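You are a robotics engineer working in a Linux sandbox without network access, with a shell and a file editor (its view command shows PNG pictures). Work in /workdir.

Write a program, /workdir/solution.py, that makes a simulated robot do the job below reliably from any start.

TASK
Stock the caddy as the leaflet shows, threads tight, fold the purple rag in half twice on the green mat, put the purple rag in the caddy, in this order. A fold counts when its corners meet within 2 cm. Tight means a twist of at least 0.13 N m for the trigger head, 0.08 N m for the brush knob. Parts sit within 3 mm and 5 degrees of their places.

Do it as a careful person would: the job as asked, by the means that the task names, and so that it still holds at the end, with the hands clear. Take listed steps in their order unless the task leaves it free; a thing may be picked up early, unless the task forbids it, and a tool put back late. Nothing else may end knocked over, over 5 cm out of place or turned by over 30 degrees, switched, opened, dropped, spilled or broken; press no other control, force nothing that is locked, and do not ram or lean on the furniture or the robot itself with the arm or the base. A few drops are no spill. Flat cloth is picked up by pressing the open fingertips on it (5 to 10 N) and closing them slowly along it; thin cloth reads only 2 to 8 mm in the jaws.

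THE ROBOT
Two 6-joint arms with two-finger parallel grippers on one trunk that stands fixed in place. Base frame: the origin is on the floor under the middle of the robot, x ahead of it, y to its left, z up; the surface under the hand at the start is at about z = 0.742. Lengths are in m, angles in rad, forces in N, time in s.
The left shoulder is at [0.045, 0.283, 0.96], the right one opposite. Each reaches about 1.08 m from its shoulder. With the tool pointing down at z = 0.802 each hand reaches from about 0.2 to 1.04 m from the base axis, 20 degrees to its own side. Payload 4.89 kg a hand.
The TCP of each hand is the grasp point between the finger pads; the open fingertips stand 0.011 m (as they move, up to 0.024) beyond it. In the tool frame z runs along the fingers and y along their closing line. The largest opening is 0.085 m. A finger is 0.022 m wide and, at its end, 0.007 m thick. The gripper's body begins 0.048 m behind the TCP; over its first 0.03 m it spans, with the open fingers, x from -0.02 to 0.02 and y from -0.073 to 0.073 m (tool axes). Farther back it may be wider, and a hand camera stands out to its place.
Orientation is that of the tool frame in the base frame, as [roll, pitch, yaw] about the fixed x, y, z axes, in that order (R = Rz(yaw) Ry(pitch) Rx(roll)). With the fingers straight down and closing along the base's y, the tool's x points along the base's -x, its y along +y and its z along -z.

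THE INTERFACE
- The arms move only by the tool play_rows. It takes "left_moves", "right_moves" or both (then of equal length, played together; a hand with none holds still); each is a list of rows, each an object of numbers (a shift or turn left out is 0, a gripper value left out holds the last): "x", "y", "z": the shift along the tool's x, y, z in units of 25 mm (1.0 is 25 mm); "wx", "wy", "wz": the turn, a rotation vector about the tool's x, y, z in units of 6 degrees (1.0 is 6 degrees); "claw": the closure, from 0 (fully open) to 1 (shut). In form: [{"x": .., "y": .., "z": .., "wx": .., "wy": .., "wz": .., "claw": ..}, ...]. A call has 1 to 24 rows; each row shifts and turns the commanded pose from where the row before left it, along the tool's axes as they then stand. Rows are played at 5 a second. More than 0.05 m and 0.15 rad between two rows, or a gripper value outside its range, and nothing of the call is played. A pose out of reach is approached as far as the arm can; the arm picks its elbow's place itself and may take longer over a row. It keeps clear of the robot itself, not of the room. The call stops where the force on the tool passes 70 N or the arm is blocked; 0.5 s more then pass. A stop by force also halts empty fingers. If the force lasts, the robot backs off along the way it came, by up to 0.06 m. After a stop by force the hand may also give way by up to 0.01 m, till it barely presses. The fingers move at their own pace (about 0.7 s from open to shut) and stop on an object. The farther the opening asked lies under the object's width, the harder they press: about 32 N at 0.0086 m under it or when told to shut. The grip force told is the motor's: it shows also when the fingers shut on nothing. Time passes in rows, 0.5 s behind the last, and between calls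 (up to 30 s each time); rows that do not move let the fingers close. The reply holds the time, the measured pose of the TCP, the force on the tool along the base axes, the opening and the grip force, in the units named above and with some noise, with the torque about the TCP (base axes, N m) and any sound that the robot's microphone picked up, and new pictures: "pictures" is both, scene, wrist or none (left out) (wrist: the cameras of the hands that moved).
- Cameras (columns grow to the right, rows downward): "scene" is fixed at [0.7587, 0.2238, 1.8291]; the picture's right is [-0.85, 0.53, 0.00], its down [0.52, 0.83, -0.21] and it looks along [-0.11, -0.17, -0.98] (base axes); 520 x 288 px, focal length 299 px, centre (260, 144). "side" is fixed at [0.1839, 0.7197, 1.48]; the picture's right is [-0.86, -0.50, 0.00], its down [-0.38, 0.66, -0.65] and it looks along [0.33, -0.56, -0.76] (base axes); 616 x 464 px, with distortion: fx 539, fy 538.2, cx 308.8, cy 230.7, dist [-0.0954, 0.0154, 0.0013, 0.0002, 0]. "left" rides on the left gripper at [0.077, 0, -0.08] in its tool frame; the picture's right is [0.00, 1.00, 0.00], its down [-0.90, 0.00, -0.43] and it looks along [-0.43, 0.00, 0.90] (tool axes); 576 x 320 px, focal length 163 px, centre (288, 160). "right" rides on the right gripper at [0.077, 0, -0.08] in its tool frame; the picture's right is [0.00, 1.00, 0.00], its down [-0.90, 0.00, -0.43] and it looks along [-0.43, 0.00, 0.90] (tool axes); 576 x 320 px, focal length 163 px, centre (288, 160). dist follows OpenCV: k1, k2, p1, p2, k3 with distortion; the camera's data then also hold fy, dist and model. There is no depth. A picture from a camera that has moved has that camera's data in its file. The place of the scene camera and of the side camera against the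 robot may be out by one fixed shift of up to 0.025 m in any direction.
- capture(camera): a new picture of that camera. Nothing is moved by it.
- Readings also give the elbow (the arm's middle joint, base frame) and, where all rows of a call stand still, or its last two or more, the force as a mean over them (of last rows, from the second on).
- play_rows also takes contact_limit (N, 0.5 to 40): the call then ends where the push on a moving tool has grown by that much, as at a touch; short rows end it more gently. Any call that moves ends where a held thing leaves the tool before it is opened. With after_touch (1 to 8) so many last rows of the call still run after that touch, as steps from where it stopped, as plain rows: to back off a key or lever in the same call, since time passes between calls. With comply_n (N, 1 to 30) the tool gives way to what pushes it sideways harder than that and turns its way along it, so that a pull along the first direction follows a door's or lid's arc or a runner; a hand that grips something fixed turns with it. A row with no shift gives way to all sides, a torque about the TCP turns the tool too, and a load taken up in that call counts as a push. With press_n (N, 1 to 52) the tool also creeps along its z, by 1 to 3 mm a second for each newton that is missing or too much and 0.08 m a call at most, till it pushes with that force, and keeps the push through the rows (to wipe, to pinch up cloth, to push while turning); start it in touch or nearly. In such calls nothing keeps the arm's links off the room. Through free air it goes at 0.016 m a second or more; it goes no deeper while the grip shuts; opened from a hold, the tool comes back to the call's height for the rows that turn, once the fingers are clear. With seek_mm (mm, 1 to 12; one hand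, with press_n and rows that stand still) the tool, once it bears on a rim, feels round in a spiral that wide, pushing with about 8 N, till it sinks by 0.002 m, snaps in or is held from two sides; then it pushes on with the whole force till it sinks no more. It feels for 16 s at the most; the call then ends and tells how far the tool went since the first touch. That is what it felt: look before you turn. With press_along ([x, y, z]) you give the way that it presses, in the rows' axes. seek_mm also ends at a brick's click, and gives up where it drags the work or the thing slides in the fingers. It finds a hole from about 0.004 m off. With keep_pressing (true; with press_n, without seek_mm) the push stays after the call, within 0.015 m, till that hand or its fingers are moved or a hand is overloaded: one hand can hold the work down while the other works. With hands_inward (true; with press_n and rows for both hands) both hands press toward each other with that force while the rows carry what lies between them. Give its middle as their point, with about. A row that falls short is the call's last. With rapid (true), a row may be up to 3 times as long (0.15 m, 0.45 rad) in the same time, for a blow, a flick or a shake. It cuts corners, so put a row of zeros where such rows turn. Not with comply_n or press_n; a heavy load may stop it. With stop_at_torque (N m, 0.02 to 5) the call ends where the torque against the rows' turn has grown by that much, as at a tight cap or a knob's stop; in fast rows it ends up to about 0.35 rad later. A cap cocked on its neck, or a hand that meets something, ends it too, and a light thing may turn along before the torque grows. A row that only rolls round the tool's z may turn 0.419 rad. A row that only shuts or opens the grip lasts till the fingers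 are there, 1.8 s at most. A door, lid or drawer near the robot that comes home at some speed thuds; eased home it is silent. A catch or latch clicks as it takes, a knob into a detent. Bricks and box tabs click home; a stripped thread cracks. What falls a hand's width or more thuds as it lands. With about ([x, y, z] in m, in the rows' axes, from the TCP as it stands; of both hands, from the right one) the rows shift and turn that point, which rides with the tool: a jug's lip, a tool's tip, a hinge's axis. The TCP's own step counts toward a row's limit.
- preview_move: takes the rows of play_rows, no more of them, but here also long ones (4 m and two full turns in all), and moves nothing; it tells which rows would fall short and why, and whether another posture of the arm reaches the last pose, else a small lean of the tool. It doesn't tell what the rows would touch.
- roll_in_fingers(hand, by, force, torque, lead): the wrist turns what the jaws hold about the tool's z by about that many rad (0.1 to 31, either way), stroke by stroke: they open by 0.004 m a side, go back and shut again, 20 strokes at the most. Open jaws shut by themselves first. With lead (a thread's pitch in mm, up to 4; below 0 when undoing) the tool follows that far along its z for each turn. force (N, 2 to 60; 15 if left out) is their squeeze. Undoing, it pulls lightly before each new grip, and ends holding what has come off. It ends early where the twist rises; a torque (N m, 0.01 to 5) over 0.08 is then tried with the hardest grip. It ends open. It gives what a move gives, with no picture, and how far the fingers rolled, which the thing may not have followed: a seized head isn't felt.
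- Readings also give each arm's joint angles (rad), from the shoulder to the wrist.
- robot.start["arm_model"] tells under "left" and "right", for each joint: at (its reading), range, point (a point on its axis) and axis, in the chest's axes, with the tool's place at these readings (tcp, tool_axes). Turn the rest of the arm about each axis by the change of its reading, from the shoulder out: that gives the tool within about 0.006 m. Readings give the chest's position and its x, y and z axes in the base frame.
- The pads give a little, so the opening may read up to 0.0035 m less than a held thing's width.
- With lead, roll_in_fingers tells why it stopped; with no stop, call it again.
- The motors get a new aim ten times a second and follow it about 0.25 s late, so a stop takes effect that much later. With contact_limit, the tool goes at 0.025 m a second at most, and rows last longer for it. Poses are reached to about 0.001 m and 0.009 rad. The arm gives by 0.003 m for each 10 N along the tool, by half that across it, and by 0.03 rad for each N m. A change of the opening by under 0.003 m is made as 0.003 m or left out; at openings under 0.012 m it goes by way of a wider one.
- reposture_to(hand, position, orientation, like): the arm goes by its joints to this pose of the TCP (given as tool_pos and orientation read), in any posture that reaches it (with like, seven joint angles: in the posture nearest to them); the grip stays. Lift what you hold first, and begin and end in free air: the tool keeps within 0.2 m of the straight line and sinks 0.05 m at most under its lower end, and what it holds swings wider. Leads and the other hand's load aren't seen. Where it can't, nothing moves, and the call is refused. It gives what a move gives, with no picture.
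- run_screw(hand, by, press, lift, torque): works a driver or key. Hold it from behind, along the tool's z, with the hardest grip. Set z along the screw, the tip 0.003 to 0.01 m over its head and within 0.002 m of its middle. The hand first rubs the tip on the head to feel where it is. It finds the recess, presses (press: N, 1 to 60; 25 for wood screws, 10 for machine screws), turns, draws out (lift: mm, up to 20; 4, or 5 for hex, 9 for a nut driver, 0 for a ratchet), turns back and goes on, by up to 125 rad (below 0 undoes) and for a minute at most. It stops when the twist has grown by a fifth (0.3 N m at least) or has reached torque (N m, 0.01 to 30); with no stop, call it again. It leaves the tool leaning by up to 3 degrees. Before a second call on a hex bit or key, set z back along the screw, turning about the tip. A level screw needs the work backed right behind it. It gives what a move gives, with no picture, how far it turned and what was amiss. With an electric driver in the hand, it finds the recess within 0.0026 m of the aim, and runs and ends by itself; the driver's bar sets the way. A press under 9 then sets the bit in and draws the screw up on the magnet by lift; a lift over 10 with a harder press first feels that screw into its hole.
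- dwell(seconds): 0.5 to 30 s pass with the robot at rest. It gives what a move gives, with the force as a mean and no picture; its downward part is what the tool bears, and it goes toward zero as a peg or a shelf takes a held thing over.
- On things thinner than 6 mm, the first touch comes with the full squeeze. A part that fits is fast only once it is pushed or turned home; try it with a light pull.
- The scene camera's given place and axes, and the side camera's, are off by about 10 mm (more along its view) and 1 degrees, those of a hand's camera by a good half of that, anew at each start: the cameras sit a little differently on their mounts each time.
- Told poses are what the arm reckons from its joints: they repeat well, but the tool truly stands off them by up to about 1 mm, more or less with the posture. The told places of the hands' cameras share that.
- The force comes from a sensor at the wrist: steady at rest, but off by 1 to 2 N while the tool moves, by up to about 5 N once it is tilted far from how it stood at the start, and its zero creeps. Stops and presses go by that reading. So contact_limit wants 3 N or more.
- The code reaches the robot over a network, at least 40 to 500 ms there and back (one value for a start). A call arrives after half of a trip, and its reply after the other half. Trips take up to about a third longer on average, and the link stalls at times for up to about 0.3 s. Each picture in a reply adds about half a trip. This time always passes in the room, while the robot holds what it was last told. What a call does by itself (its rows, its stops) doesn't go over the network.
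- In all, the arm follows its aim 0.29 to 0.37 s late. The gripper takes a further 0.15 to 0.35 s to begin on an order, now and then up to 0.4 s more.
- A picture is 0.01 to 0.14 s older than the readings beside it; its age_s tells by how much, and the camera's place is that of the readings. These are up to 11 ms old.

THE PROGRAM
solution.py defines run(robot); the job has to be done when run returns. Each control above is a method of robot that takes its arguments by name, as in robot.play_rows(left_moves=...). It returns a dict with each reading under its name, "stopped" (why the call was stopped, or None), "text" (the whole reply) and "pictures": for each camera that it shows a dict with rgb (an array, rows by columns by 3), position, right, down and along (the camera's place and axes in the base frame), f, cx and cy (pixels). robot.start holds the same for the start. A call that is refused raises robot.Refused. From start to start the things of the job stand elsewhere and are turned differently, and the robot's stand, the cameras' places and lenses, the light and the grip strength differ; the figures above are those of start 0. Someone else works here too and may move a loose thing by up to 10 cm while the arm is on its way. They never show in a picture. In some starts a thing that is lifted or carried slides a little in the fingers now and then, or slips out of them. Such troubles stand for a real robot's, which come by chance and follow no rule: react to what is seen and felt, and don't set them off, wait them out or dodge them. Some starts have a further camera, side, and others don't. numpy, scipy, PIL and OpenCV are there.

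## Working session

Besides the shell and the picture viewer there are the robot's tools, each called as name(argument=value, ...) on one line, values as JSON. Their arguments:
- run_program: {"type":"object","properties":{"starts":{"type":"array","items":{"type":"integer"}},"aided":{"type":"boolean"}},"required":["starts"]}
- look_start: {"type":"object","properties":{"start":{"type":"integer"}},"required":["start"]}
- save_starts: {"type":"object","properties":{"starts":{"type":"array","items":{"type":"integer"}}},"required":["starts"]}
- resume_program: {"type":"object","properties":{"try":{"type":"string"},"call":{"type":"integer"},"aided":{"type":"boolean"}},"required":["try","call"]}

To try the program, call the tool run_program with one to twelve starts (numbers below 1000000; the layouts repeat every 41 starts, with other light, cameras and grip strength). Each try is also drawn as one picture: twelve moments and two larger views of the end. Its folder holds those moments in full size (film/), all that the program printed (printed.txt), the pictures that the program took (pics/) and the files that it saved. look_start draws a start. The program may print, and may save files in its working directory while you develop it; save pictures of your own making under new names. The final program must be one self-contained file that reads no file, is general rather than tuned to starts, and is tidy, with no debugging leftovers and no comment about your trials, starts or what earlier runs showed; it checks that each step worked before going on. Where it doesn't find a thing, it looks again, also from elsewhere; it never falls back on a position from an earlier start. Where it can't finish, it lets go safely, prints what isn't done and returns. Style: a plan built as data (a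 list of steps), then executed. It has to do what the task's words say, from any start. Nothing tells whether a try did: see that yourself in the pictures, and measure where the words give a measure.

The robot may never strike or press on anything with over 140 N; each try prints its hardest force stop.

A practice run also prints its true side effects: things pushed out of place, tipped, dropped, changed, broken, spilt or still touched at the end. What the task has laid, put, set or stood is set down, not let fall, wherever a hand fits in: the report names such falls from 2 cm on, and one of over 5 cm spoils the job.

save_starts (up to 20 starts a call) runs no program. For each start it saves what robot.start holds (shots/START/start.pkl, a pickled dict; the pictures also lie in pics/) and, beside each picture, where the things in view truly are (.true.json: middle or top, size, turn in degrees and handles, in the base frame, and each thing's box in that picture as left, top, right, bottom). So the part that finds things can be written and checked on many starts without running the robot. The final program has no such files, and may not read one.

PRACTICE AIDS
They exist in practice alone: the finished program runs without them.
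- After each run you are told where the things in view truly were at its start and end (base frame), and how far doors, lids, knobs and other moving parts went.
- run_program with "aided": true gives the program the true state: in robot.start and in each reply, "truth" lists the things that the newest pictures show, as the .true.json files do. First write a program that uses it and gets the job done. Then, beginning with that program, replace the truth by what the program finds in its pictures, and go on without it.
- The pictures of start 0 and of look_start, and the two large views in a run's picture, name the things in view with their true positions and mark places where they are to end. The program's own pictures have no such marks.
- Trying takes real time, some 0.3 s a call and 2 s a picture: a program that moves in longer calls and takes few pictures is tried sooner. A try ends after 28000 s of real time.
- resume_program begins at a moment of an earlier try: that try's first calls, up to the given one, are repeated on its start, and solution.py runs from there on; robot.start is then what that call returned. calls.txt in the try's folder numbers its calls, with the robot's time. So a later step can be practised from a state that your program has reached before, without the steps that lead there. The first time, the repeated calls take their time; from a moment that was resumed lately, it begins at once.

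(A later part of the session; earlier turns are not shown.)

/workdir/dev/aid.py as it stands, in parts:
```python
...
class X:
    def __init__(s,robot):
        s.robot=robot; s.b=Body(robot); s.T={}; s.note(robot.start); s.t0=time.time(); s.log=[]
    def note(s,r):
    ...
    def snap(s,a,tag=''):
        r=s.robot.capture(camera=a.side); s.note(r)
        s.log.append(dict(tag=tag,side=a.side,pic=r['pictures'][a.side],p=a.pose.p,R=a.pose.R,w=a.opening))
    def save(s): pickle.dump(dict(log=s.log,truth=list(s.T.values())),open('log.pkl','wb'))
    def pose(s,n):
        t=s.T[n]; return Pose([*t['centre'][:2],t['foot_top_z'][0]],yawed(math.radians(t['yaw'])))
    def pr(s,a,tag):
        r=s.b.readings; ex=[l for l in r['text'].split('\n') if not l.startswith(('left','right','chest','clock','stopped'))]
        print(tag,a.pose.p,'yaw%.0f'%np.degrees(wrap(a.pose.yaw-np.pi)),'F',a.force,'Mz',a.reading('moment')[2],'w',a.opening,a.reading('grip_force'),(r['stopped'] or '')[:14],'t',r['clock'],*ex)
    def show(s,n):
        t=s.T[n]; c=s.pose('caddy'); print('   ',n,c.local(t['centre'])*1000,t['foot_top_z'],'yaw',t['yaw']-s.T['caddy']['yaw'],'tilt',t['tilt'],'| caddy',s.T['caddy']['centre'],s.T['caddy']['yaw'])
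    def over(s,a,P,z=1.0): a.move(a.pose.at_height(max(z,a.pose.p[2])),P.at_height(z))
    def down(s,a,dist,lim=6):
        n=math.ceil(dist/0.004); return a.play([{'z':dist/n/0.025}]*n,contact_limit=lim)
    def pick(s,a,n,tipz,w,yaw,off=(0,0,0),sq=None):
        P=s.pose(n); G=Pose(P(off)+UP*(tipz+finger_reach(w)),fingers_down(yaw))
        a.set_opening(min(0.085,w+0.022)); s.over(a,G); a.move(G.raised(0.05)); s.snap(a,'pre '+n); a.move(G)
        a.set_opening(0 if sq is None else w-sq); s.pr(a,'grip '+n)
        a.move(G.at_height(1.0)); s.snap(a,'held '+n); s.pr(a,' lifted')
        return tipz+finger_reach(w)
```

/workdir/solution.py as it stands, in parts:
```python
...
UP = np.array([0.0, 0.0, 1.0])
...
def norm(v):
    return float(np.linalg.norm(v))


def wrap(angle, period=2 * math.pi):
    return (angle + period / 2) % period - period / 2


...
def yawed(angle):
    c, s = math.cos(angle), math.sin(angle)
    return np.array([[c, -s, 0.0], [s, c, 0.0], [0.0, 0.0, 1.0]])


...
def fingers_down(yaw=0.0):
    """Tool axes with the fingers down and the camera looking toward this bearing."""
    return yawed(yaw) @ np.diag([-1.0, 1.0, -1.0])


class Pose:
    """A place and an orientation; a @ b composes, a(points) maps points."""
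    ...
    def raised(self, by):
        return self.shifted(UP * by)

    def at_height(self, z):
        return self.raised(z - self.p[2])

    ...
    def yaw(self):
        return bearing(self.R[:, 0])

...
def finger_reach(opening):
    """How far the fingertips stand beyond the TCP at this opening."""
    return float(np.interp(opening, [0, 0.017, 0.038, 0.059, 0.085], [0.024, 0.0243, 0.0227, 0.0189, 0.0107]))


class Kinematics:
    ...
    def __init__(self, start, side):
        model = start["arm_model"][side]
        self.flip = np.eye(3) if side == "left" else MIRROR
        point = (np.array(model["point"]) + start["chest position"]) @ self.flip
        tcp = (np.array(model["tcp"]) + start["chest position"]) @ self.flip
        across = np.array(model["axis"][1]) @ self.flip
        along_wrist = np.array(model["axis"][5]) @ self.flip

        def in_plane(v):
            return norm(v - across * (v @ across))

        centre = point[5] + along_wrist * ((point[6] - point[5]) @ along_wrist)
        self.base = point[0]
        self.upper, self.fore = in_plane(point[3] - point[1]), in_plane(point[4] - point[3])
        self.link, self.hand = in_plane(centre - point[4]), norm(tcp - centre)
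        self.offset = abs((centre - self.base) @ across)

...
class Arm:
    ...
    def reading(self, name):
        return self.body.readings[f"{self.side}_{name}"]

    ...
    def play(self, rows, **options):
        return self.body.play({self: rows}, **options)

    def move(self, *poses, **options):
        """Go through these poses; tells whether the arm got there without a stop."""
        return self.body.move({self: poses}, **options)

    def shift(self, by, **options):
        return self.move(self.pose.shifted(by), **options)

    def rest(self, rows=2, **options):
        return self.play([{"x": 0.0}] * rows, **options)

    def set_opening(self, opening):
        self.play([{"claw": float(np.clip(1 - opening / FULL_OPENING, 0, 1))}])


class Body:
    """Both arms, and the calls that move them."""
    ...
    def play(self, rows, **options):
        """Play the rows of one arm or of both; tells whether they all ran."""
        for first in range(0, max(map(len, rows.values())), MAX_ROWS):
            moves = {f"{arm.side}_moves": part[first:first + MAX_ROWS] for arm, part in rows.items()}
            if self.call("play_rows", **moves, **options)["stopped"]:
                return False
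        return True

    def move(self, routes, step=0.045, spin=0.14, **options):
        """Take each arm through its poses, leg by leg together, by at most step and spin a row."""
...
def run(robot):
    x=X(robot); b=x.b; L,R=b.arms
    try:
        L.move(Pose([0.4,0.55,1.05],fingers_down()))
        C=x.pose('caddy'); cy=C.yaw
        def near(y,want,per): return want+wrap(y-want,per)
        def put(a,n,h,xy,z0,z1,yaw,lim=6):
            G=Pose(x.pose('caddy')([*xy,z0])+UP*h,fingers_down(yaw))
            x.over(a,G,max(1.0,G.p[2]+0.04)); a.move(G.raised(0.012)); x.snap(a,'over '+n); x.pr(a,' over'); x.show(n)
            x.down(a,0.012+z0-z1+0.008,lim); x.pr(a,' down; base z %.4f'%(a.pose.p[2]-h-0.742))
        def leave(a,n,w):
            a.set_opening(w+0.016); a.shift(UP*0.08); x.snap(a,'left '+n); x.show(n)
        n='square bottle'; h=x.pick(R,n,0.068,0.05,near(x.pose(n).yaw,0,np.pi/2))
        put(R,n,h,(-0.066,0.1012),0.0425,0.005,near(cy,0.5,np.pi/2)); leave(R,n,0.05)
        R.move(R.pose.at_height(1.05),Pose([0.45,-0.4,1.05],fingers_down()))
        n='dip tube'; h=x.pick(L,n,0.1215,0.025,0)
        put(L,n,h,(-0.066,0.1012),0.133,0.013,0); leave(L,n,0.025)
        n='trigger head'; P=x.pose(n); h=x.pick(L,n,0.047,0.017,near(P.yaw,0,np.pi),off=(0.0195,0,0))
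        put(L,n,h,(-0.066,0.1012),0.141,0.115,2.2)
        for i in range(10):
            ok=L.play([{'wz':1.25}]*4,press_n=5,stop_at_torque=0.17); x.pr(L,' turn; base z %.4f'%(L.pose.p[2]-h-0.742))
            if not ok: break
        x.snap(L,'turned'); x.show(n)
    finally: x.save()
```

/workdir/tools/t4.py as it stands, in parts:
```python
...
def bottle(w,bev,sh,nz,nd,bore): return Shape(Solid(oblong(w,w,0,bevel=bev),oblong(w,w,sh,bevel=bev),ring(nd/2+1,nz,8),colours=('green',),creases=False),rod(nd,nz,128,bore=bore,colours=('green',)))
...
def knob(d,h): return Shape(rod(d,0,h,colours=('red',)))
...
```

View /workdir/runs/009_start13/film.png

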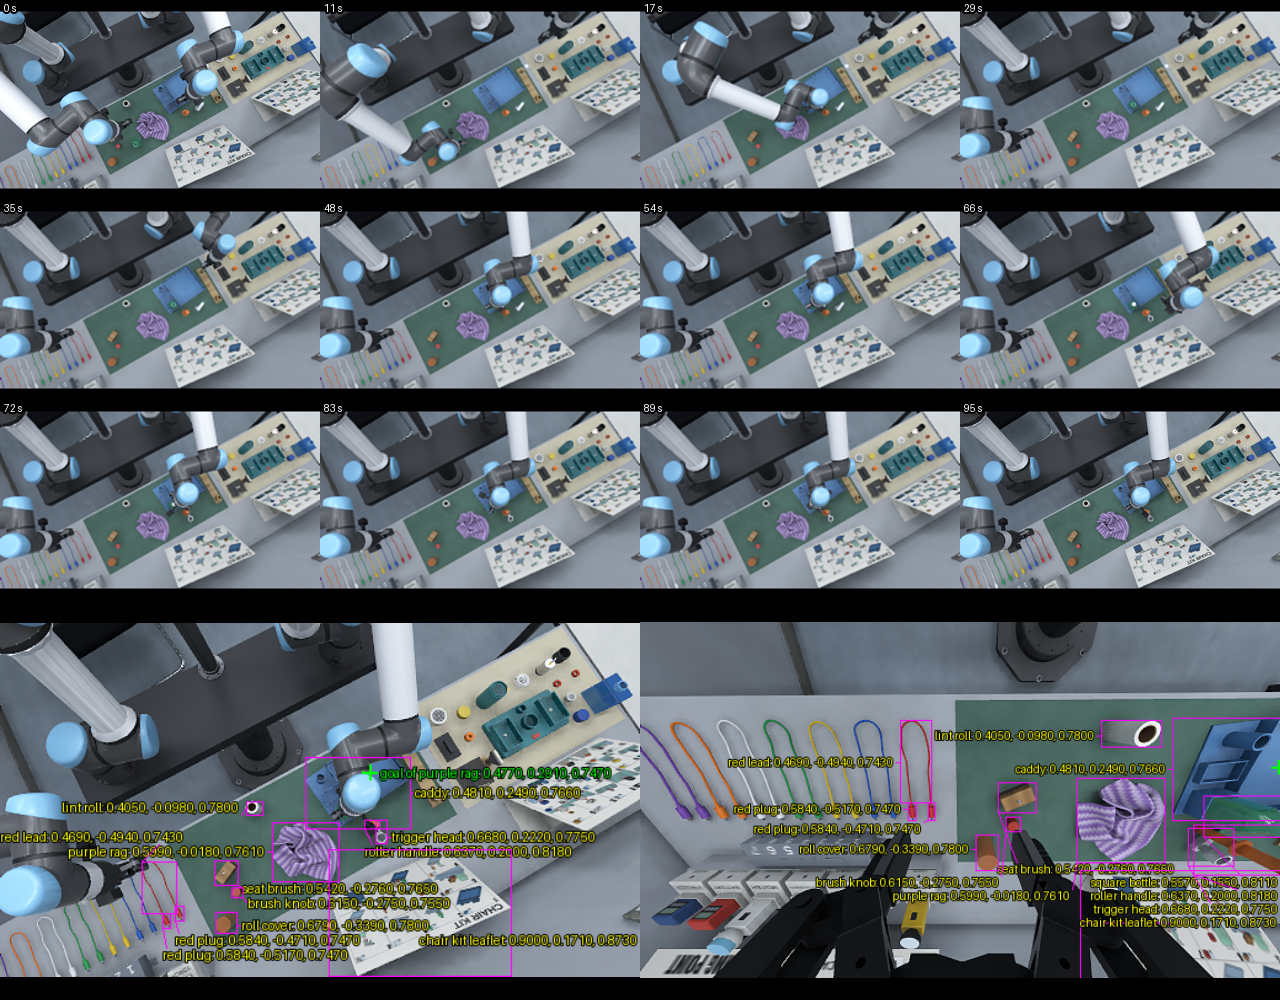

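```bash
cd /workdir
python3 - <<'E'
import re
s=open('dev/aid.py').read()
s=s.replace('''        P=s.pose(n); G=Pose(P(off)+UP*(tipz+finger_reach(w)),fingers_down(yaw))
        a.set_opening(min(0.085,w+0.022)); s.over(a,G); a.move(G.raised(0.05)); s.snap(a,'pre '+n); a.move(G)
''','''        for k in range(2):
            P=s.pose(n); G=Pose(P(off)+UP*(tipz+finger_reach(w)),fingers_down(yaw(P) if callable(yaw) else yaw))
            a.set_opening(min(0.085,w+0.022)); s.over(a,G); a.move(G.raised(0.05)); s.snap(a,'pre '+n)
            if norm(s.pose(n).p-P.p)<0.002: break
            print('MOVED',n,P.p,s.T[n])
        a.move(G)
''')
open('dev/aid.py','w').write(s)
E
cat > dev/e6.py <<'E'
def run(robot):
    x=X(robot); b=x.b; L,R=b.arms
    try:
        L.move(Pose([0.4,0.55,1.05],fingers_down()))
        C=x.pose('caddy'); cy=C.yaw
        def near(y,want,per): return want+wrap(y-want,per)
        def put(a,n,h,xy,z0,z1,yaw,lim=6):
            G=Pose(x.pose('caddy')([*xy,z0])+UP*h,fingers_down(yaw))
            x.over(a,G,max(1.0,G.p[2]+0.04)); a.move(G.raised(0.012)); x.snap(a,'over '+n); x.pr(a,' over'); x.show(n)
            x.down(a,0.012+z0-z1+0.008,lim); x.pr(a,' down; base z %.4f'%(a.pose.p[2]-h-0.742))
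        def leave(a,n,w):
            a.set_opening(w+0.016); a.shift(UP*0.08); x.snap(a,'left '+n); x.show(n)
        n='square bottle'; h=x.pick(R,n,0.068,0.05,lambda P:near(P.yaw,0,np.pi/2))
        put(R,n,h,(-0.066,0.1012),0.0425,0.005,near(cy,0.5,np.pi/2)); leave(R,n,0.05)
        R.move(R.pose.at_height(1.05),Pose([0.45,-0.4,1.05],fingers_down()))
        n='dip tube'; h=x.pick(L,n,0.1215,0.025,0)
        put(L,n,h,(-0.066,0.1012),0.133,0.013,0); leave(L,n,0.025)
        n='trigger head'; h=x.pick(L,n,0.047,0.017,lambda P:near(P.yaw,0,np.pi),off=(0.0195,0,0))
        put(L,n,h,(-0.066,0.1012),0.141,0.115,2.2)
        for stroke in range(4):
            for i in range(9):
                ok=L.play([{'wz':1.25}]*4,press_n=5,stop_at_torque=0.17); x.pr(L,' turn; base z %.4f'%(L.pose.p[2]-h-0.742))
                if not ok: break
            x.snap(L,'turned'); x.show(n)
            if not ok: break
            P=L.pose; L.set_opening(0.04); L.shift(UP*0.04); L.move(Pose(L.pose.p,yawed(np.pi/2)@P.R),Pose(L.pose.p,yawed(np.pi)@P.R),); 
            L.move(L.pose.at_height(P.p[2])); L.set_opening(0); x.pr(L,'regrip')
            for i in range(6):
                ok=L.play([{'wz':1.25}]*4,press_n=5,stop_at_torque=0.17); x.pr(L,' turn; base z %.4f'%(L.pose.p[2]-h-0.742))
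                if not ok: break
            x.snap(L,'turned'); x.show(n)
            break
        L.rest(3); x.pr(L,'rest')
        leave(L,n,0.025)
    finally: x.save()
E
cat src/[0-4]* dev/aid.py dev/e6.py > solution.py
```

```text
(no output)
```

run_program(starts=[54,95], aided=true)

```text
start 54: the program ran to its end; ended at 133 s after 72 calls; force stops 0; side effects: none; picture: runs/010_start54/film.png
truly, at the start (base frame, m): square bottle middle [0.653, -0.154, 0.806], turned 74.0 degrees; dip tube middle [0.45, 0.45, 0.814], turned -90.0 degrees; seat brush middle [0.542, -0.276, 0.765], turned 25.0 degrees; roller handle middle [0.637, 0.2, 0.818], turned -11.0 degrees; lint roll middle [0.405, -0.098, 0.78], turned -6.0 degrees; roll cover middle [0.679, -0.339, 0.78], turned -125.0 degrees; trigger head middle [0.648, 0.312, 0.775], turned -67.0 degrees; brush knob middle [0.615, -0.275, 0.755], turned 101.0 degrees; purple rag middle [0.599, -0.018, 0.761], its own corners [[0.571, -0.012, 0.744], [0.536, -0.099, 0.78], [0.565, -0.125, 0.744], [0.714, 0.009, 0.744]], 37% lying open; green mat top [0.55, 0.04, 0.742], turned 90.0 degrees; caddy top [0.477, 0.291, 0.747], turned 6.0 degrees; caddy middle [0.481, 0.249, 0.766], turned -174.0 degrees; torch middle [0.774, -0.5, 0.883], turned -90.0 degrees; red plug middle [0.584, -0.471, 0.747], turned 90.0 degrees; waste tank middle [0.66, 0.58, 0.79], turned -90.0 degrees; tank lid middle [0.535, 0.58, 0.756], turned -90.0 degrees
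truly, at the end (base frame, m): square bottle middle [0.557, 0.156, 0.811], turned 95.0 degrees; dip tube middle [0.56, 0.158, 0.82], turned -30.0 degrees; seat brush middle [0.542, -0.276, 0.765], turned 25.0 degrees; roller handle middle [0.637, 0.2, 0.818], turned -11.0 degrees; lint roll middle [0.405, -0.098, 0.78], turned -6.0 degrees; roll cover middle [0.679, -0.339, 0.78], turned -125.0 degrees; trigger head middle [0.536, 0.14, 0.897], turned 35.0 degrees; brush knob middle [0.615, -0.275, 0.755], turned 101.0 degrees; purple rag middle [0.599, -0.018, 0.761], its own corners [[0.571, -0.012, 0.744], [0.536, -0.099, 0.78], [0.565, -0.125, 0.744], [0.714, 0.009, 0.744]], 37% lying open; green mat top [0.55, 0.04, 0.742], turned 90.0 degrees; caddy top [0.477, 0.291, 0.747], turned 6.0 degrees; caddy middle [0.481, 0.249, 0.766], turned -174.0 degrees; red lead middle [0.469, -0.494, 0.743]; red plug middle [0.584, -0.471, 0.747], turned 90.0 degrees; red plug middle [0.584, -0.517, 0.747], turned 90.0 degrees; blue lead middle [0.469, -0.586, 0.743]
0.249, 0.766] -174.0
grip trigger head [0.6554 0.293  0.8135] yaw-67 F [ 0.5 -0.3 -0.7] Mz 0.03 w 0.018 22.2  t 70.7
 lifted [0.656  0.2946 0.9999] yaw-67 F [ 0.2  0.5 -1.6] Mz 0.0 w 0.018 22.1  t 72.7
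 over [0.5574 0.1552 0.9666] yaw126 F [ 0.4  0.  -1.3] Mz 0.02 w 0.018 22.9  t 82.0
    trigger head [-76.9098 119.695  186.    ] [0.895, 0.961] yaw 300.0 tilt 0 | caddy [0.481, 0.249, 0.766] -174.0
 down; base z 0.1405 [0.5575 0.1552 0.9538] yaw126 F [0.2 0.1 0. ] Mz 0.03 w 0.018 22.6 stopped in row t 84.6
 turn; base z 0.1405 [0.5572 0.1552 0.9538] yaw96 F [-1.2  0.6  3.7] Mz 0.04 w 0.018 22.7  t 86.5
 turn; base z 0.1392 [0.5573 0.1553 0.9525] yaw66 F [-1.   0.4  4.3] Mz 0.03 w 0.018 22.4  t 88.3
 turn; base z 0.1391 [0.5569 0.1558 0.9524] yaw36 F [-1.4  1.3  3.7] Mz 0.06 w 0.018 22.9  t 90.2
 turn; base z 0.1393 [0.557  0.1559 0.9526] yaw6 F [-0.6  1.   4.9] Mz 0.04 w 0.018 23.1  t 92.0
 turn; base z 0.1393 [0.5575 0.156  0.9526] yaw-24 F [ 0.5 -0.1  5. ] Mz 0.03 w 0.018 23.1  t 94.0
 turn; base z 0.1389 [0.5577 0.1558 0.9522] yaw-53 F [0.5 0.4 4.7] Mz 0.04 w 0.018 23.3  t 95.8
 turn; base z 0.1387 [0.5577 0.1558 0.952 ] yaw-83 F [ 0.9 -0.2  5.1] Mz 0.04 w 0.018 22.9  t 97.7
 turn; base z 0.1390 [0.5573 0.1549 0.9523] yaw-114 F [1.8 0.  5.8] Mz 0.04 w 0.018 22.9  t 99.7
 turn; base z 0.1392 [0.5571 0.1548 0.9525] yaw-144 F [-0.5 -0.4  4.4] Mz 0.05 w 0.018 22.6  t 101.5
    trigger head [-83.9192  91.2719 172.    ] [0.881, 0.948] yaw 30.0 tilt 0 | caddy [0.481, 0.249, 0.766] -174.0
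regrip [0.5576 0.1554 0.9523] yaw37 F [ 0.1  0.9 -0.7] Mz 0.03 w 0.018 22.5  t 114.6
 turn; base z 0.1383 [0.5573 0.1548 0.9516] yaw6 F [-0.2 -0.2  5.5] Mz 0.0 w 0.018 23.1  t 116.5
 turn; base z 0.1382 [0.5569 0.1559 0.9515] yaw-24 F [-0.7  0.5  5.2] Mz 0.05 w 0.018 22.9  t 118.8
 turn; base z 0.1383 [0.5572 0.156  0.9516] yaw-54 F [-0.3  0.6  5.4] Mz 0.02 w 0.018 22.3  t 120.6
 turn; base z 0.1383 [0.5574 0.1561 0.9516] yaw-84 F [-0.1  0.3  5.7] Mz 0.02 w 0.018 23.2  t 122.5
 turn; base z 0.1380 [0.5579 0.1558 0.9513] yaw-114 F [-0.1  0.4  5.4] Mz 0.04 w 0.018 22.4  t 124.3
 turn; base z 0.1380 [0.5574 0.1559 0.9513] yaw-144 F [2.2 0.1 5.4] Mz 0.03 w 0.018 23.2  t 126.2
    trigger head [-43.3051 114.152  156.    ] [0.857, 0.94] yaw 211.0 tilt 15 | caddy [0.481, 0.249, 0.766] -174.0
rest [0.5575 0.1558 0.9513] yaw-144 F [1.3 0.5 4.9] Mz 0.0 w 0.018 23.1  t 128.3
    trigger head [-43.3051 114.152  155.    ] [0.854, 0.94] yaw 209.0 tilt 18 | caddy [0.481, 0.249, 0.766] -174.0

start 95: the program ran to its end; ended at 113 s after 72 calls; force stops 0; side effects: none; picture: runs/010_start95/film.png
truly, at the start (base frame, m): square bottle middle [0.653, -0.154, 0.806], turned 74.0 degrees; dip tube middle [0.45, 0.45, 0.814], turned -90.0 degrees; seat brush middle [0.542, -0.276, 0.765], turned 25.0 degrees; roller handle middle [0.637, 0.201, 0.818], turned -11.0 degrees; lint roll middle [0.405, -0.098, 0.78], turned -6.0 degrees; roll cover middle [0.68, -0.339, 0.78], turned -125.0 degrees; trigger head middle [0.648, 0.312, 0.775], turned -67.0 degrees; brush knob middle [0.615, -0.275, 0.755], turned 101.0 degrees; purple rag middle [0.599, -0.018, 0.761], its own corners [[0.571, -0.011, 0.744], [0.537, -0.099, 0.78], [0.565, -0.125, 0.744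], [0.714, 0.009, 0.744]], 37% lying open; green mat top [0.55, 0.04, 0.742], turned 90.0 degrees; caddy top [0.476, 0.291, 0.747], turned 6.0 degrees; caddy middle [0.481, 0.249, 0.766], turned -174.0 degrees; chair kit leaflet middle [0.9, 0.172, 0.873], turned -97.0 degrees; torch middle [0.774, -0.5, 0.883], turned -90.0 degrees; red plug middle [0.584, -0.471, 0.747], turned 90.0 degrees; waste tank middle [0.66, 0.58, 0.79], turned -90.0 degrees
truly, at the end (base frame, m): square bottle middle [0.557, 0.156, 0.811], turned 94.0 degrees; dip tube middle [0.557, 0.155, 0.819], turned -77.0 degrees; seat brush middle [0.542, -0.276, 0.765], turned 25.0 degrees; roller handle middle [0.637, 0.201, 0.818], turned -11.0 degrees; lint roll middle [0.405, -0.098, 0.78], turned -6.0 degrees; roll cover middle [0.68, -0.339, 0.78], turned -125.0 degrees; trigger head middle [0.543, 0.145, 0.896], turned 37.0 degrees; brush knob middle [0.615, -0.275, 0.755], turned 101.0 degrees; purple rag middle [0.599, -0.018, 0.761], its own corners [[0.571, -0.011, 0.744], [0.537, -0.099, 0.78], [0.565, -0.125, 0.744], [0.714, 0.009, 0.744]], 37% lying open; green mat top [0.55, 0.04, 0.742], turned 90.0 degrees; caddy top [0.476, 0.291, 0.747], turned 6.0 degrees; caddy middle [0.481, 0.249, 0.766], turned -174.0 degrees; red lead middle [0.469, -0.494, 0.743]; red plug middle [0.584, -0.471, 0.747], turned 90.0 degrees; red plug middle [0.584, -0.517, 0.747], turned 90.0 degrees; blue lead middle [0.469, -0.586, 0.743]
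 0.249, 0.766] -174.0
grip trigger head [0.6553 0.2936 0.814 ] yaw-67 F [-0.1  0.   0.7] Mz 0.02 w 0.018 31.2  t 61.0
 lifted [0.6554 0.2944 1.    ] yaw-67 F [-0.1  0.4 -1.2] Mz 0.0 w 0.018 30.8  t 62.7
 over [0.5579 0.1551 0.9657] yaw126 F [-0.2  0.9  0.8] Mz 0.03 w 0.018 31.0  t 70.6
    trigger head [-75.0253 118.4914 184.    ] [0.892, 0.96] yaw 300.0 tilt 2 | caddy [0.481, 0.249, 0.766] -174.0
 down; base z 0.1268 [0.5586 0.1549 0.9401] yaw126 F [-0.1 -0.6  2.5] Mz 0.0 w 0.018 30.7 stopped in row t 73.3
 turn; base z 0.1263 [0.5582 0.1552 0.9396] yaw96 F [ 0.2 -0.5  5. ] Mz 0.03 w 0.018 30.6  t 74.8
 turn; base z 0.1260 [0.5579 0.1553 0.9393] yaw66 F [-0.9 -0.5  5.7] Mz 0.04 w 0.018 31.2  t 76.4
 turn; base z 0.1257 [0.5582 0.1555 0.939 ] yaw36 F [-0.1  0.7  5.7] Mz 0.02 w 0.018 31.0  t 78.0
 turn; base z 0.1255 [0.5576 0.1558 0.9388] yaw6 F [0.  0.4 3.1] Mz 0.0 w 0.018 30.5  t 79.5
 turn; base z 0.1252 [0.5574 0.155  0.9385] yaw-24 F [-0.4 -0.5  6. ] Mz 0.02 w 0.018 30.8  t 81.1
 turn; base z 0.1250 [0.5577 0.1552 0.9383] yaw-54 F [0.6 0.1 3.9] Mz 0.02 w 0.018 30.6  t 82.6
 turn; base z 0.1247 [0.5578 0.1553 0.938 ] yaw-84 F [ 0.6 -0.3  2.6] Mz 0.02 w 0.018 31.0  t 84.2
 turn; base z 0.1247 [0.558  0.1552 0.938 ] yaw-114 F [ 0.9 -0.9  3.5] Mz 0.02 w 0.018 30.6  t 85.7
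 turn; base z 0.1244 [0.5578 0.1554 0.9377] yaw-144 F [-0.1 -0.3  5.9] Mz 0.01 w 0.018 30.9  t 87.3
    trigger head [-82.9247  91.1674 156.    ] [0.864, 0.931] yaw 30.0 tilt 1 | caddy [0.481, 0.249, 0.766] -174.0
regrip [0.5581 0.1555 0.9376] yaw37 F [-0.3  0.2  1.3] Mz 0.01 w 0.018 30.4  t 98.9
 turn; base z 0.1239 [0.5582 0.1555 0.9372] yaw7 F [-0.6  0.5  5.4] Mz 0.04 w 0.018 30.9  t 100.4
 turn; base z 0.1236 [0.558  0.1555 0.9369] yaw-23 F [-0.3  0.6  5. ] Mz 0.03 w 0.018 31.0  t 102.0
 turn; base z 0.1232 [0.5583 0.1557 0.9365] yaw-54 F [-1.   0.5  4.9] Mz 0.04 w 0.018 30.8  t 103.5
 turn; base z 0.1231 [0.5581 0.1561 0.9364] yaw-83 F [0.5 0.2 4.9] Mz 0.01 w 0.018 31.1  t 105.1
 turn; base z 0.1228 [0.5582 0.1552 0.9361] yaw-113 F [0.5 0.6 4.4] Mz 0.02 w 0.018 30.6  t 106.6
 turn; base z 0.1227 [0.5581 0.1557 0.936 ] yaw-143 F [-0.3  0.   4.3] Mz 0.01 w 0.018 31.2  t 108.2
    trigger head [-51.8884 109.021  154.    ] [0.863, 0.93] yaw 211.0 tilt 0 | caddy [0.481, 0.249, 0.766] -174.0
rest [0.558  0.1552 0.9359] yaw-143 F [-0.8  0.5  4.6] Mz 0.01 w 0.018 31.0  t 109.8
    trigger head [-50.7894 109.911  154.    ] [0.863, 0.929] yaw 211.0 tilt 0 | caddy [0.481, 0.249, 0.766] -174.0
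```

```bash
cd /workdir
tail -8 runs/010_start95/calls.txt; python3 - <<'E'
import pickle
d=pickle.load(open('/workdir/shots/0/start.pkl','rb'))
print(d.keys())
import json
open('/workdir/dev/armmodel.py','w').write('ARM_MODEL='+repr(json.loads(json.dumps(d['arm_model'],default=lambda a:a.tolist())))+'\n')
E
python3 - <<'E'
s=open('/workdir/dev/aid.py').read()
s=s.replace("s.robot=robot; s.b=Body(robot)","s.robot=robot; print('arm_model' in robot.start); robot.start.setdefault('arm_model',ARM_MODEL); s.b=Body(robot)")
open('/workdir/dev/aid.py','w').write(s)
E
cat > dev/e7.py <<'E'
def run(robot):
    x=X(robot); b=x.b; L,R=b.arms
    try:
        x.snap(L,'s'); x.snap(R,'s'); n='trigger head'; h=0.047+finger_reach(0.017)
        for stroke in range(4):
            P=L.pose; L.set_opening(0.04); L.shift(UP*0.04); L.move(Pose(L.pose.p,yawed(np.pi/2)@P.R),Pose(L.pose.p,yawed(np.pi)@P.R),); 
            L.move(L.pose.at_height(P.p[2])); L.set_opening(0); x.pr(L,'regrip')
            for i in range(6):
                ok=L.play([{'wz':1.25}]*4,press_n=4,stop_at_torque=0.17); x.pr(L,' turn; base z %.4f'%(L.pose.p[2]-h-0.742))
                if not ok: print(b.readings['stopped']); break
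            x.snap(L,'turned'); x.show(n); x.show('square bottle')
            if not ok: break
        L.rest(3); x.pr(L,'rest')
        for i in range(4):
            L.play([{'wz':0.25}]*2+[{'x':0}]*3); x.pr(L,' more')
            x.snap(L,'turned'); x.show(n); x.show('square bottle')
            if L.reading('moment')[2]>0.25: break
        L.set_opening(0.04); L.shift(UP*0.08); x.snap(L,'left'); x.show(n); x.show('square bottle'); x.show('dip tube')
    finally: x.save()
E
cat src/[0-4]* dev/armmodel.py dev/aid.py dev/e7.py > solution.py
```

```text
65 105.1 s play_rows
66 106.6 s play_rows
67 108.2 s play_rows
68 108.3 s capture
69 109.8 s play_rows
70 111.5 s play_rows
71 112.8 s play_rows
72 113.0 s capture
dict_keys(['stopped', 'text', 'clock', 'left_tool_pos', 'left_orientation', 'left_contact_force', 'left_moment', 'left_width', 'left_grip_force', 'left_joint angles', 'left_elbow', 'right_tool_pos', 'right_orientation', 'right_contact_force', 'right_moment', 'right_width', 'right_grip_force', 'right_joint angles', 'right_elbow', 'chest position', 'chest axes', 'pictures', 'arm_model'])
```

resume_program(try="010_start95", call=69, aided=true)

```text
start 95: the program ran to its end; ended at 158 s after 34 calls; force stops 0; side effects: none; picture: runs/011_start95/film.png
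truly, at the start (base frame, m): square bottle middle [0.653, -0.154, 0.806], turned 74.0 degrees; dip tube middle [0.45, 0.45, 0.814], turned -90.0 degrees; seat brush middle [0.542, -0.276, 0.765], turned 25.0 degrees; roller handle middle [0.637, 0.201, 0.818], turned -11.0 degrees; lint roll middle [0.405, -0.098, 0.78], turned -6.0 degrees; roll cover middle [0.68, -0.339, 0.78], turned -125.0 degrees; trigger head middle [0.648, 0.312, 0.775], turned -67.0 degrees; brush knob middle [0.615, -0.275, 0.755], turned 101.0 degrees; purple rag middle [0.599, -0.018, 0.761], its own corners [[0.571, -0.011, 0.744], [0.537, -0.099, 0.78], [0.565, -0.125, 0.744], [0.714, 0.009, 0.744]], 37% lying open; green mat top [0.55, 0.04, 0.742], turned 90.0 degrees; caddy top [0.476, 0.291, 0.747], turned 6.0 degrees; caddy middle [0.481, 0.249, 0.766], turned -174.0 degrees; chair kit leaflet middle [0.9, 0.172, 0.873], turned -97.0 degrees; torch middle [0.774, -0.5, 0.883], turned -90.0 degrees; red plug middle [0.584, -0.471, 0.747], turned 90.0 degrees; waste tank middle [0.66, 0.58, 0.79], turned -90.0 degrees
truly, at the end (base frame, m): square bottle middle [0.557, 0.155, 0.811], turned 94.0 degrees; dip tube middle [0.556, 0.155, 0.819], turned -78.0 degrees; seat brush middle [0.542, -0.276, 0.765], turned 25.0 degrees; roller handle middle [0.637, 0.201, 0.818], turned -11.0 degrees; lint roll middle [0.405, -0.098, 0.78], turned -6.0 degrees; roll cover middle [0.68, -0.339, 0.78], turned -125.0 degrees; trigger head middle [0.548, 0.14, 0.894], turned 61.0 degrees; brush knob middle [0.615, -0.275, 0.755], turned 101.0 degrees; purple rag middle [0.599, -0.018, 0.761], its own corners [[0.571, -0.011, 0.744], [0.537, -0.099, 0.78], [0.565, -0.125, 0.744], [0.714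, 0.009, 0.744]], 37% lying open; green mat top [0.55, 0.04, 0.742], turned 90.0 degrees; caddy top [0.476, 0.291, 0.747], turned 6.0 degrees; caddy middle [0.481, 0.249, 0.766], turned -174.0 degrees; red lead middle [0.469, -0.494, 0.743]; red plug middle [0.584, -0.471, 0.747], turned 90.0 degrees; red plug middle [0.584, -0.517, 0.747], turned 90.0 degrees; blue lead middle [0.469, -0.586, 0.743]
8  0.1554 0.9344] yaw-114 F [-0.7 -0.7  5.7] Mz 0.01 w 0.018 31.2  t 129.0
 turn; base z 0.1211 [0.5583 0.1562 0.9344] yaw-143 F [0.6 1.1 3.7] Mz 0.01 w 0.018 30.8  t 130.5
    trigger head [-81.9302  91.0629 153.    ] [0.861, 0.928] yaw 31.0 tilt 1 | caddy [0.481, 0.249, 0.766] -174.0
    square bottle [-66.857  100.5392  69.    ] [0.747, 0.875] yaw 268.0 tilt 1 | caddy [0.481, 0.249, 0.766] -174.0
regrip [0.5577 0.1562 0.9351] yaw37 F [-0.5  0.2  0.7] Mz 0.0 w 0.018 30.7  t 140.9
 turn; base z 0.1214 [0.5582 0.1558 0.9347] yaw7 F [-0.4  0.2  5.8] Mz 0.03 w 0.018 30.1  t 142.4
 turn; base z 0.1213 [0.5577 0.1559 0.9346] yaw-23 F [ 0.3 -0.3  3.4] Mz 0.0 w 0.018 30.8  t 144.0
 turn; base z 0.1210 [0.5579 0.1556 0.9343] yaw-53 F [0.  0.  3.6] Mz 0.01 w 0.018 30.9  t 145.6
 turn; base z 0.1204 [0.5577 0.1553 0.9337] yaw-83 F [ 0.2 -0.4  3.3] Mz 0.02 w 0.018 31.0  t 147.1
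 turn; base z 0.1200 [0.5574 0.1558 0.9333] yaw-113 F [-0.3  0.2  4.2] Mz 0.03 w 0.018 30.6  t 148.7
 turn; base z 0.1203 [0.5576 0.1556 0.9336] yaw-115 F [-0.1 -0.4  2.7] Mz -0.06 w 0.018 30.6 stopped in row t 149.7
stopped in row 2 (left hand): the torque grew by the amount asked; the commanded pose is now the measured one
    trigger head [-57.2284 115.6154 151.    ] [0.86, 0.926] yaw 239.0 tilt 0 | caddy [0.481, 0.249, 0.766] -174.0
    square bottle [-65.8625 100.4347  69.    ] [0.747, 0.875] yaw 272.0 tilt 0 | caddy [0.481, 0.249, 0.766] -174.0
rest [0.5577 0.1557 0.9338] yaw-115 F [-0.5 -0.2  2. ] Mz -0.01 w 0.018 30.6  t 151.2
 more [0.5576 0.1557 0.934 ] yaw-118 F [-0.9  0.3  3.4] Mz -0.02 w 0.018 31.1  t 153.0
    trigger head [-56.2339 115.5108 152.    ] [0.861, 0.927] yaw 236.0 tilt 0 | caddy [0.481, 0.249, 0.766] -174.0
    square bottle [-65.8625 100.4347  69.    ] [0.747, 0.875] yaw 269.0 tilt 0 | caddy [0.481, 0.249, 0.766] -174.0
 more [0.5575 0.1555 0.9337] yaw-120 F [-0.8  0.2  1.3] Mz 0.58 w 0.0185 31.4  t 155.0
    trigger head [-55.2394 115.4063 152.    ] [0.86, 0.927] yaw 235.0 tilt 0 | caddy [0.481, 0.249, 0.766] -174.0
    square bottle [-65.8625 100.4347  69.    ] [0.747, 0.875] yaw 267.0 tilt 0 | caddy [0.481, 0.249, 0.766] -174.0
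    trigger head [-55.2394 115.4063 152.    ] [0.861, 0.927] yaw 235.0 tilt 0 | caddy [0.481, 0.249, 0.766] -174.0
    square bottle [-65.758  101.4292  69.    ] [0.747, 0.875] yaw 268.0 tilt 0 | caddy [0.481, 0.249, 0.766] -174.0
    dip tube [-64.7635 101.3247  77.    ] [0.755, 0.883] yaw 96.0 tilt 0 | caddy [0.481, 0.249, 0.766] -174.0
```

```bash
cd /workdir
cat > dev/e8.py <<'E'
def run(robot):
    x=X(robot); b=x.b; L,R=b.arms
    try:
        x.snap(L,'s'); L.move(L.pose.at_height(1.08),Pose([0.4,0.55,1.05],fingers_down())); x.snap(L,'s'); x.snap(R,'s')
        C=x.pose('caddy'); cy=C.yaw
        def near(y,want,per): return want+wrap(y-want,per)
        def put(a,n,h,xy,z0,z1,yaw,lim=6):
            G=Pose(x.pose('caddy')([*xy,z0])+UP*h,fingers_down(yaw))
            x.over(a,G,max(1.0,G.p[2]+0.04)); a.move(G.raised(0.012)); x.snap(a,'over '+n); x.pr(a,' over'); x.show(n)
            x.down(a,0.012+z0-z1+0.008,lim); x.pr(a,' down; base z %.4f'%(a.pose.p[2]-h-0.742))
        def leave(a,n,w):
            a.set_opening(min(0.085,w+0.016)); a.move(a.pose.at_height(1.0)); x.snap(a,'left '+n); x.show(n)
        n='seat brush'; h=x.pick(R,n,0.020,0.069,lambda P:near(P.yaw+np.pi/2,0,np.pi))
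        put(R,n,h,(0.0048,0.1012),0.018,0.005,wrap(cy+np.pi)); leave(R,n,0.069)
        n='brush knob'; h=x.pick(R,n,0.010,0.028,0)
        y0=wrap(cy+np.pi)
        put(R,n,h,(0.0048,0.1012),0.051,0.038,y0+0.5)
        for k in range(24):
            ok=R.play([{'wz':1.25}]*8,press_n=4,stop_at_torque=0.11); x.pr(R,' turn; base z %.4f'%(R.pose.p[2]-h-0.742))
            if not ok: break
            P=R.pose; R.set_opening(0.038); R.move(Pose([*C([0.0048,0.1012,0])[:2],P.p[2]],fingers_down(y0+0.5))); R.set_opening(0)
        x.snap(R,'turned'); x.show(n); x.show('seat brush')
        for k in range(2):
            ok=R.play([{'wz':0.25}]*8,stop_at_torque=0.12); x.pr(R,' again'); x.snap(R,'turned'); x.show(n); x.show('seat brush')
        leave(R,n,0.028)
        n='roller handle'; h=x.pick(R,n,0.128,0.024,0)
        put(R,n,h,(0.070,0.1012),0.048,0.005,y0); leave(R,n,0.024)
        n='lint roll'; h=x.pick(R,n,0.050,0.039,0)
        put(R,n,h,(0.070,0.1012),0.156,0.085,y0); leave(R,n,0.039)
        n='roll cover'; h=x.pick(R,n,0.050,0.046,0)
        put(R,n,h,(0.070,0.1012),0.162,0.085,y0); leave(R,n,0.046)
        for n in ('roller handle','lint roll'): x.show(n)
    finally: x.save()
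E
cat src/[0-4]* dev/armmodel.py dev/aid.py dev/e8.py > solution.py; tail -3 runs/011_start95/calls.txt
```

```text
101 156.8 s play_rows
102 157.9 s play_rows
103 158.1 s capture
```

resume_program(try="011_start95", call=103, aided=true)

```text
start 95: the program ran to its end; ended at 413 s after 149 calls; force stops 1, the hardest at 70 N; side effects: none; picture: runs/012_start95/film.png
truly, at the start (base frame, m): square bottle middle [0.653, -0.154, 0.806], turned 74.0 degrees; dip tube middle [0.45, 0.45, 0.814], turned -90.0 degrees; seat brush middle [0.542, -0.276, 0.765], turned 25.0 degrees; roller handle middle [0.637, 0.201, 0.818], turned -11.0 degrees; lint roll middle [0.405, -0.098, 0.78], turned -6.0 degrees; roll cover middle [0.68, -0.339, 0.78], turned -125.0 degrees; trigger head middle [0.648, 0.312, 0.775], turned -67.0 degrees; brush knob middle [0.615, -0.275, 0.755], turned 101.0 degrees; purple rag middle [0.599, -0.018, 0.761], its own corners [[0.571, -0.011, 0.744], [0.537, -0.099, 0.78], [0.565, -0.125, 0.744], [0.714, 0.009, 0.744]], 37% lying open; green mat top [0.55, 0.04, 0.742], turned 90.0 degrees; caddy top [0.476, 0.291, 0.747], turned 6.0 degrees; caddy middle [0.481, 0.249, 0.766], turned -174.0 degrees; chair kit leaflet middle [0.9, 0.172, 0.873], turned -97.0 degrees; torch middle [0.774, -0.5, 0.883], turned -90.0 degrees; red plug middle [0.584, -0.471, 0.747], turned 90.0 degrees; waste tank middle [0.66, 0.58, 0.79], turned -90.0 degrees
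truly, at the end (base frame, m): square bottle middle [0.558, 0.155, 0.811], turned 96.0 degrees; seat brush middle [0.487, 0.147, 0.77], turned 6.0 degrees; roller handle middle [0.422, 0.142, 0.823], turned -4.0 degrees; lint roll middle [0.422, 0.142, 0.865], turned 0.0 degrees; roll cover middle [0.422, 0.141, 0.867], turned -119.0 degrees; trigger head middle [0.55, 0.14, 0.894], turned 63.0 degrees; brush knob middle [0.487, 0.147, 0.798], turned -157.0 degrees; purple rag middle [0.599, -0.018, 0.761], its own corners [[0.571, -0.011, 0.744], [0.537, -0.099, 0.78], [0.565, -0.125, 0.744], [0.714, 0.009, 0.744]], 37% lying open; green mat top [0.55, 0.04, 0.742], turned 90.0 degrees; caddy top [0.478, 0.291, 0.747], turned 6.0 degrees; caddy middle [0.482, 0.249, 0.766], turned -174.0 degrees; vent cap middle [0.425, 0.605, 0.753], turned -90.0 degrees; tank lid middle [0.535, 0.58, 0.756], turned -90.0 degrees; foam filter middle [0.455, 0.695, 0.751], turned -90.0 degrees; motor cover middle [0.455, 0.785, 0.794], turned -90.0 degrees; float middle [0.54, 0.665, 0.751], turned -90.0 degrees
9, 0.766] -174.0
grip roller handle [0.6369 0.2007 0.8937] yaw0 F [0.2 0.1 0.6] Mz 0.02 w 0.0235 30.4  t 349.6 stops so far: 1, the hardest at 70 N
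 lifted [0.6373 0.201  0.9997] yaw0 F [0.8 0.3 0. ] Mz -0.01 w 0.0235 30.5  t 351.0 stops so far: 1, the hardest at 70 N
 over [0.4222 0.1408 0.9542] yaw6 F [0.3 0.1 0.2] Mz 0.02 w 0.0235 31.1  t 354.5 stops so far: 1, the hardest at 70 N
    roller handle [ 69.9659 101.2412 136.    ] [0.802, 0.955] yaw 170.0 tilt 1 | caddy [0.482, 0.249, 0.766] -174.0
 down; base z 0.0051 [0.4221 0.1411 0.8989] yaw6 F [-0.6 -0.4  0.9] Mz 0.03 w 0.0235 30.6 stopped in row t 358.7 stops so far: 1, the hardest at 70 N
    roller handle [ 70.8559 100.1421  81.    ] [0.747, 0.899] yaw 170.0 tilt 0 | caddy [0.482, 0.249, 0.766] -174.0
grip lint roll [ 0.4049 -0.0979  0.8141] yaw0 F [-0.1  0.   0.7] Mz 0.02 w 0.0372 30.2  t 370.4 stops so far: 1, the hardest at 70 N
 lifted [ 0.4047 -0.0991  1.0001] yaw0 F [ 0.3 -0.4 -0.2] Mz 0.01 w 0.0372 30.5  t 372.1 stops so far: 1, the hardest at 70 N
 over [0.4228 0.1421 0.9818] yaw6 F [-0.3  0.7  0.2] Mz 0.03 w 0.0372 30.3  t 377.2 stops so far: 1, the hardest at 70 N
    lint roll [ 69.8613 100.2467 206.    ] [0.91, 0.986] yaw 174.0 tilt 0 | caddy [0.482, 0.249, 0.766] -174.0
 down; base z 0.0846 [0.4228 0.1419 0.8991] yaw6 F [0.2 0.2 0.9] Mz 0.03 w 0.0387 30.8 stopped in row t 382.6 stops so far: 1, the hardest at 70 N
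    lint roll [ 69.8613 100.2467 123.    ] [0.827, 0.903] yaw 174.0 tilt 0 | caddy [0.482, 0.249, 0.766] -174.0
grip roll cover [ 0.68   -0.3392  0.8135] yaw-0 F [-0.1 -0.5  0.6] Mz 0.04 w 0.0429 30.5  t 395.6 stops so far: 1, the hardest at 70 N
 lifted [ 0.6792 -0.3389  0.9996] yaw-0 F [-0.1  0.1 -0.1] Mz 0.0 w 0.0429 30.5  t 398.0 stops so far: 1, the hardest at 70 N
 over [0.4224 0.1416 0.9874] yaw6 F [ 0.5 -0.1  0.4] Mz 0.01 w 0.0429 30.6  t 404.4 stops so far: 1, the hardest at 70 N
    roll cover [ 70.9604 101.1367 213.    ] [0.916, 0.993] yaw 55.0 tilt 0 | caddy [0.482, 0.249, 0.766] -174.0
 down; base z 0.0864 [0.4226 0.1412 0.8997] yaw6 F [0.5 0.2 0.5] Mz 0.03 w 0.0455 31.4 stopped in row t 410.2 stops so far: 1, the hardest at 70 N
    roll cover [ 70.9604 101.1367 125.    ] [0.829, 0.906] yaw 55.0 tilt 0 | caddy [0.482, 0.249, 0.766] -174.0
    roller handle [ 70.8559 100.1421  81.    ] [0.747, 0.899] yaw 170.0 tilt 0 | caddy [0.482, 0.249, 0.766] -174.0
    lint roll [ 70.8559 100.1421 123.    ] [0.827, 0.903] yaw 174.0 tilt 0 | caddy [0.482, 0.249, 0.766] -174.0
```

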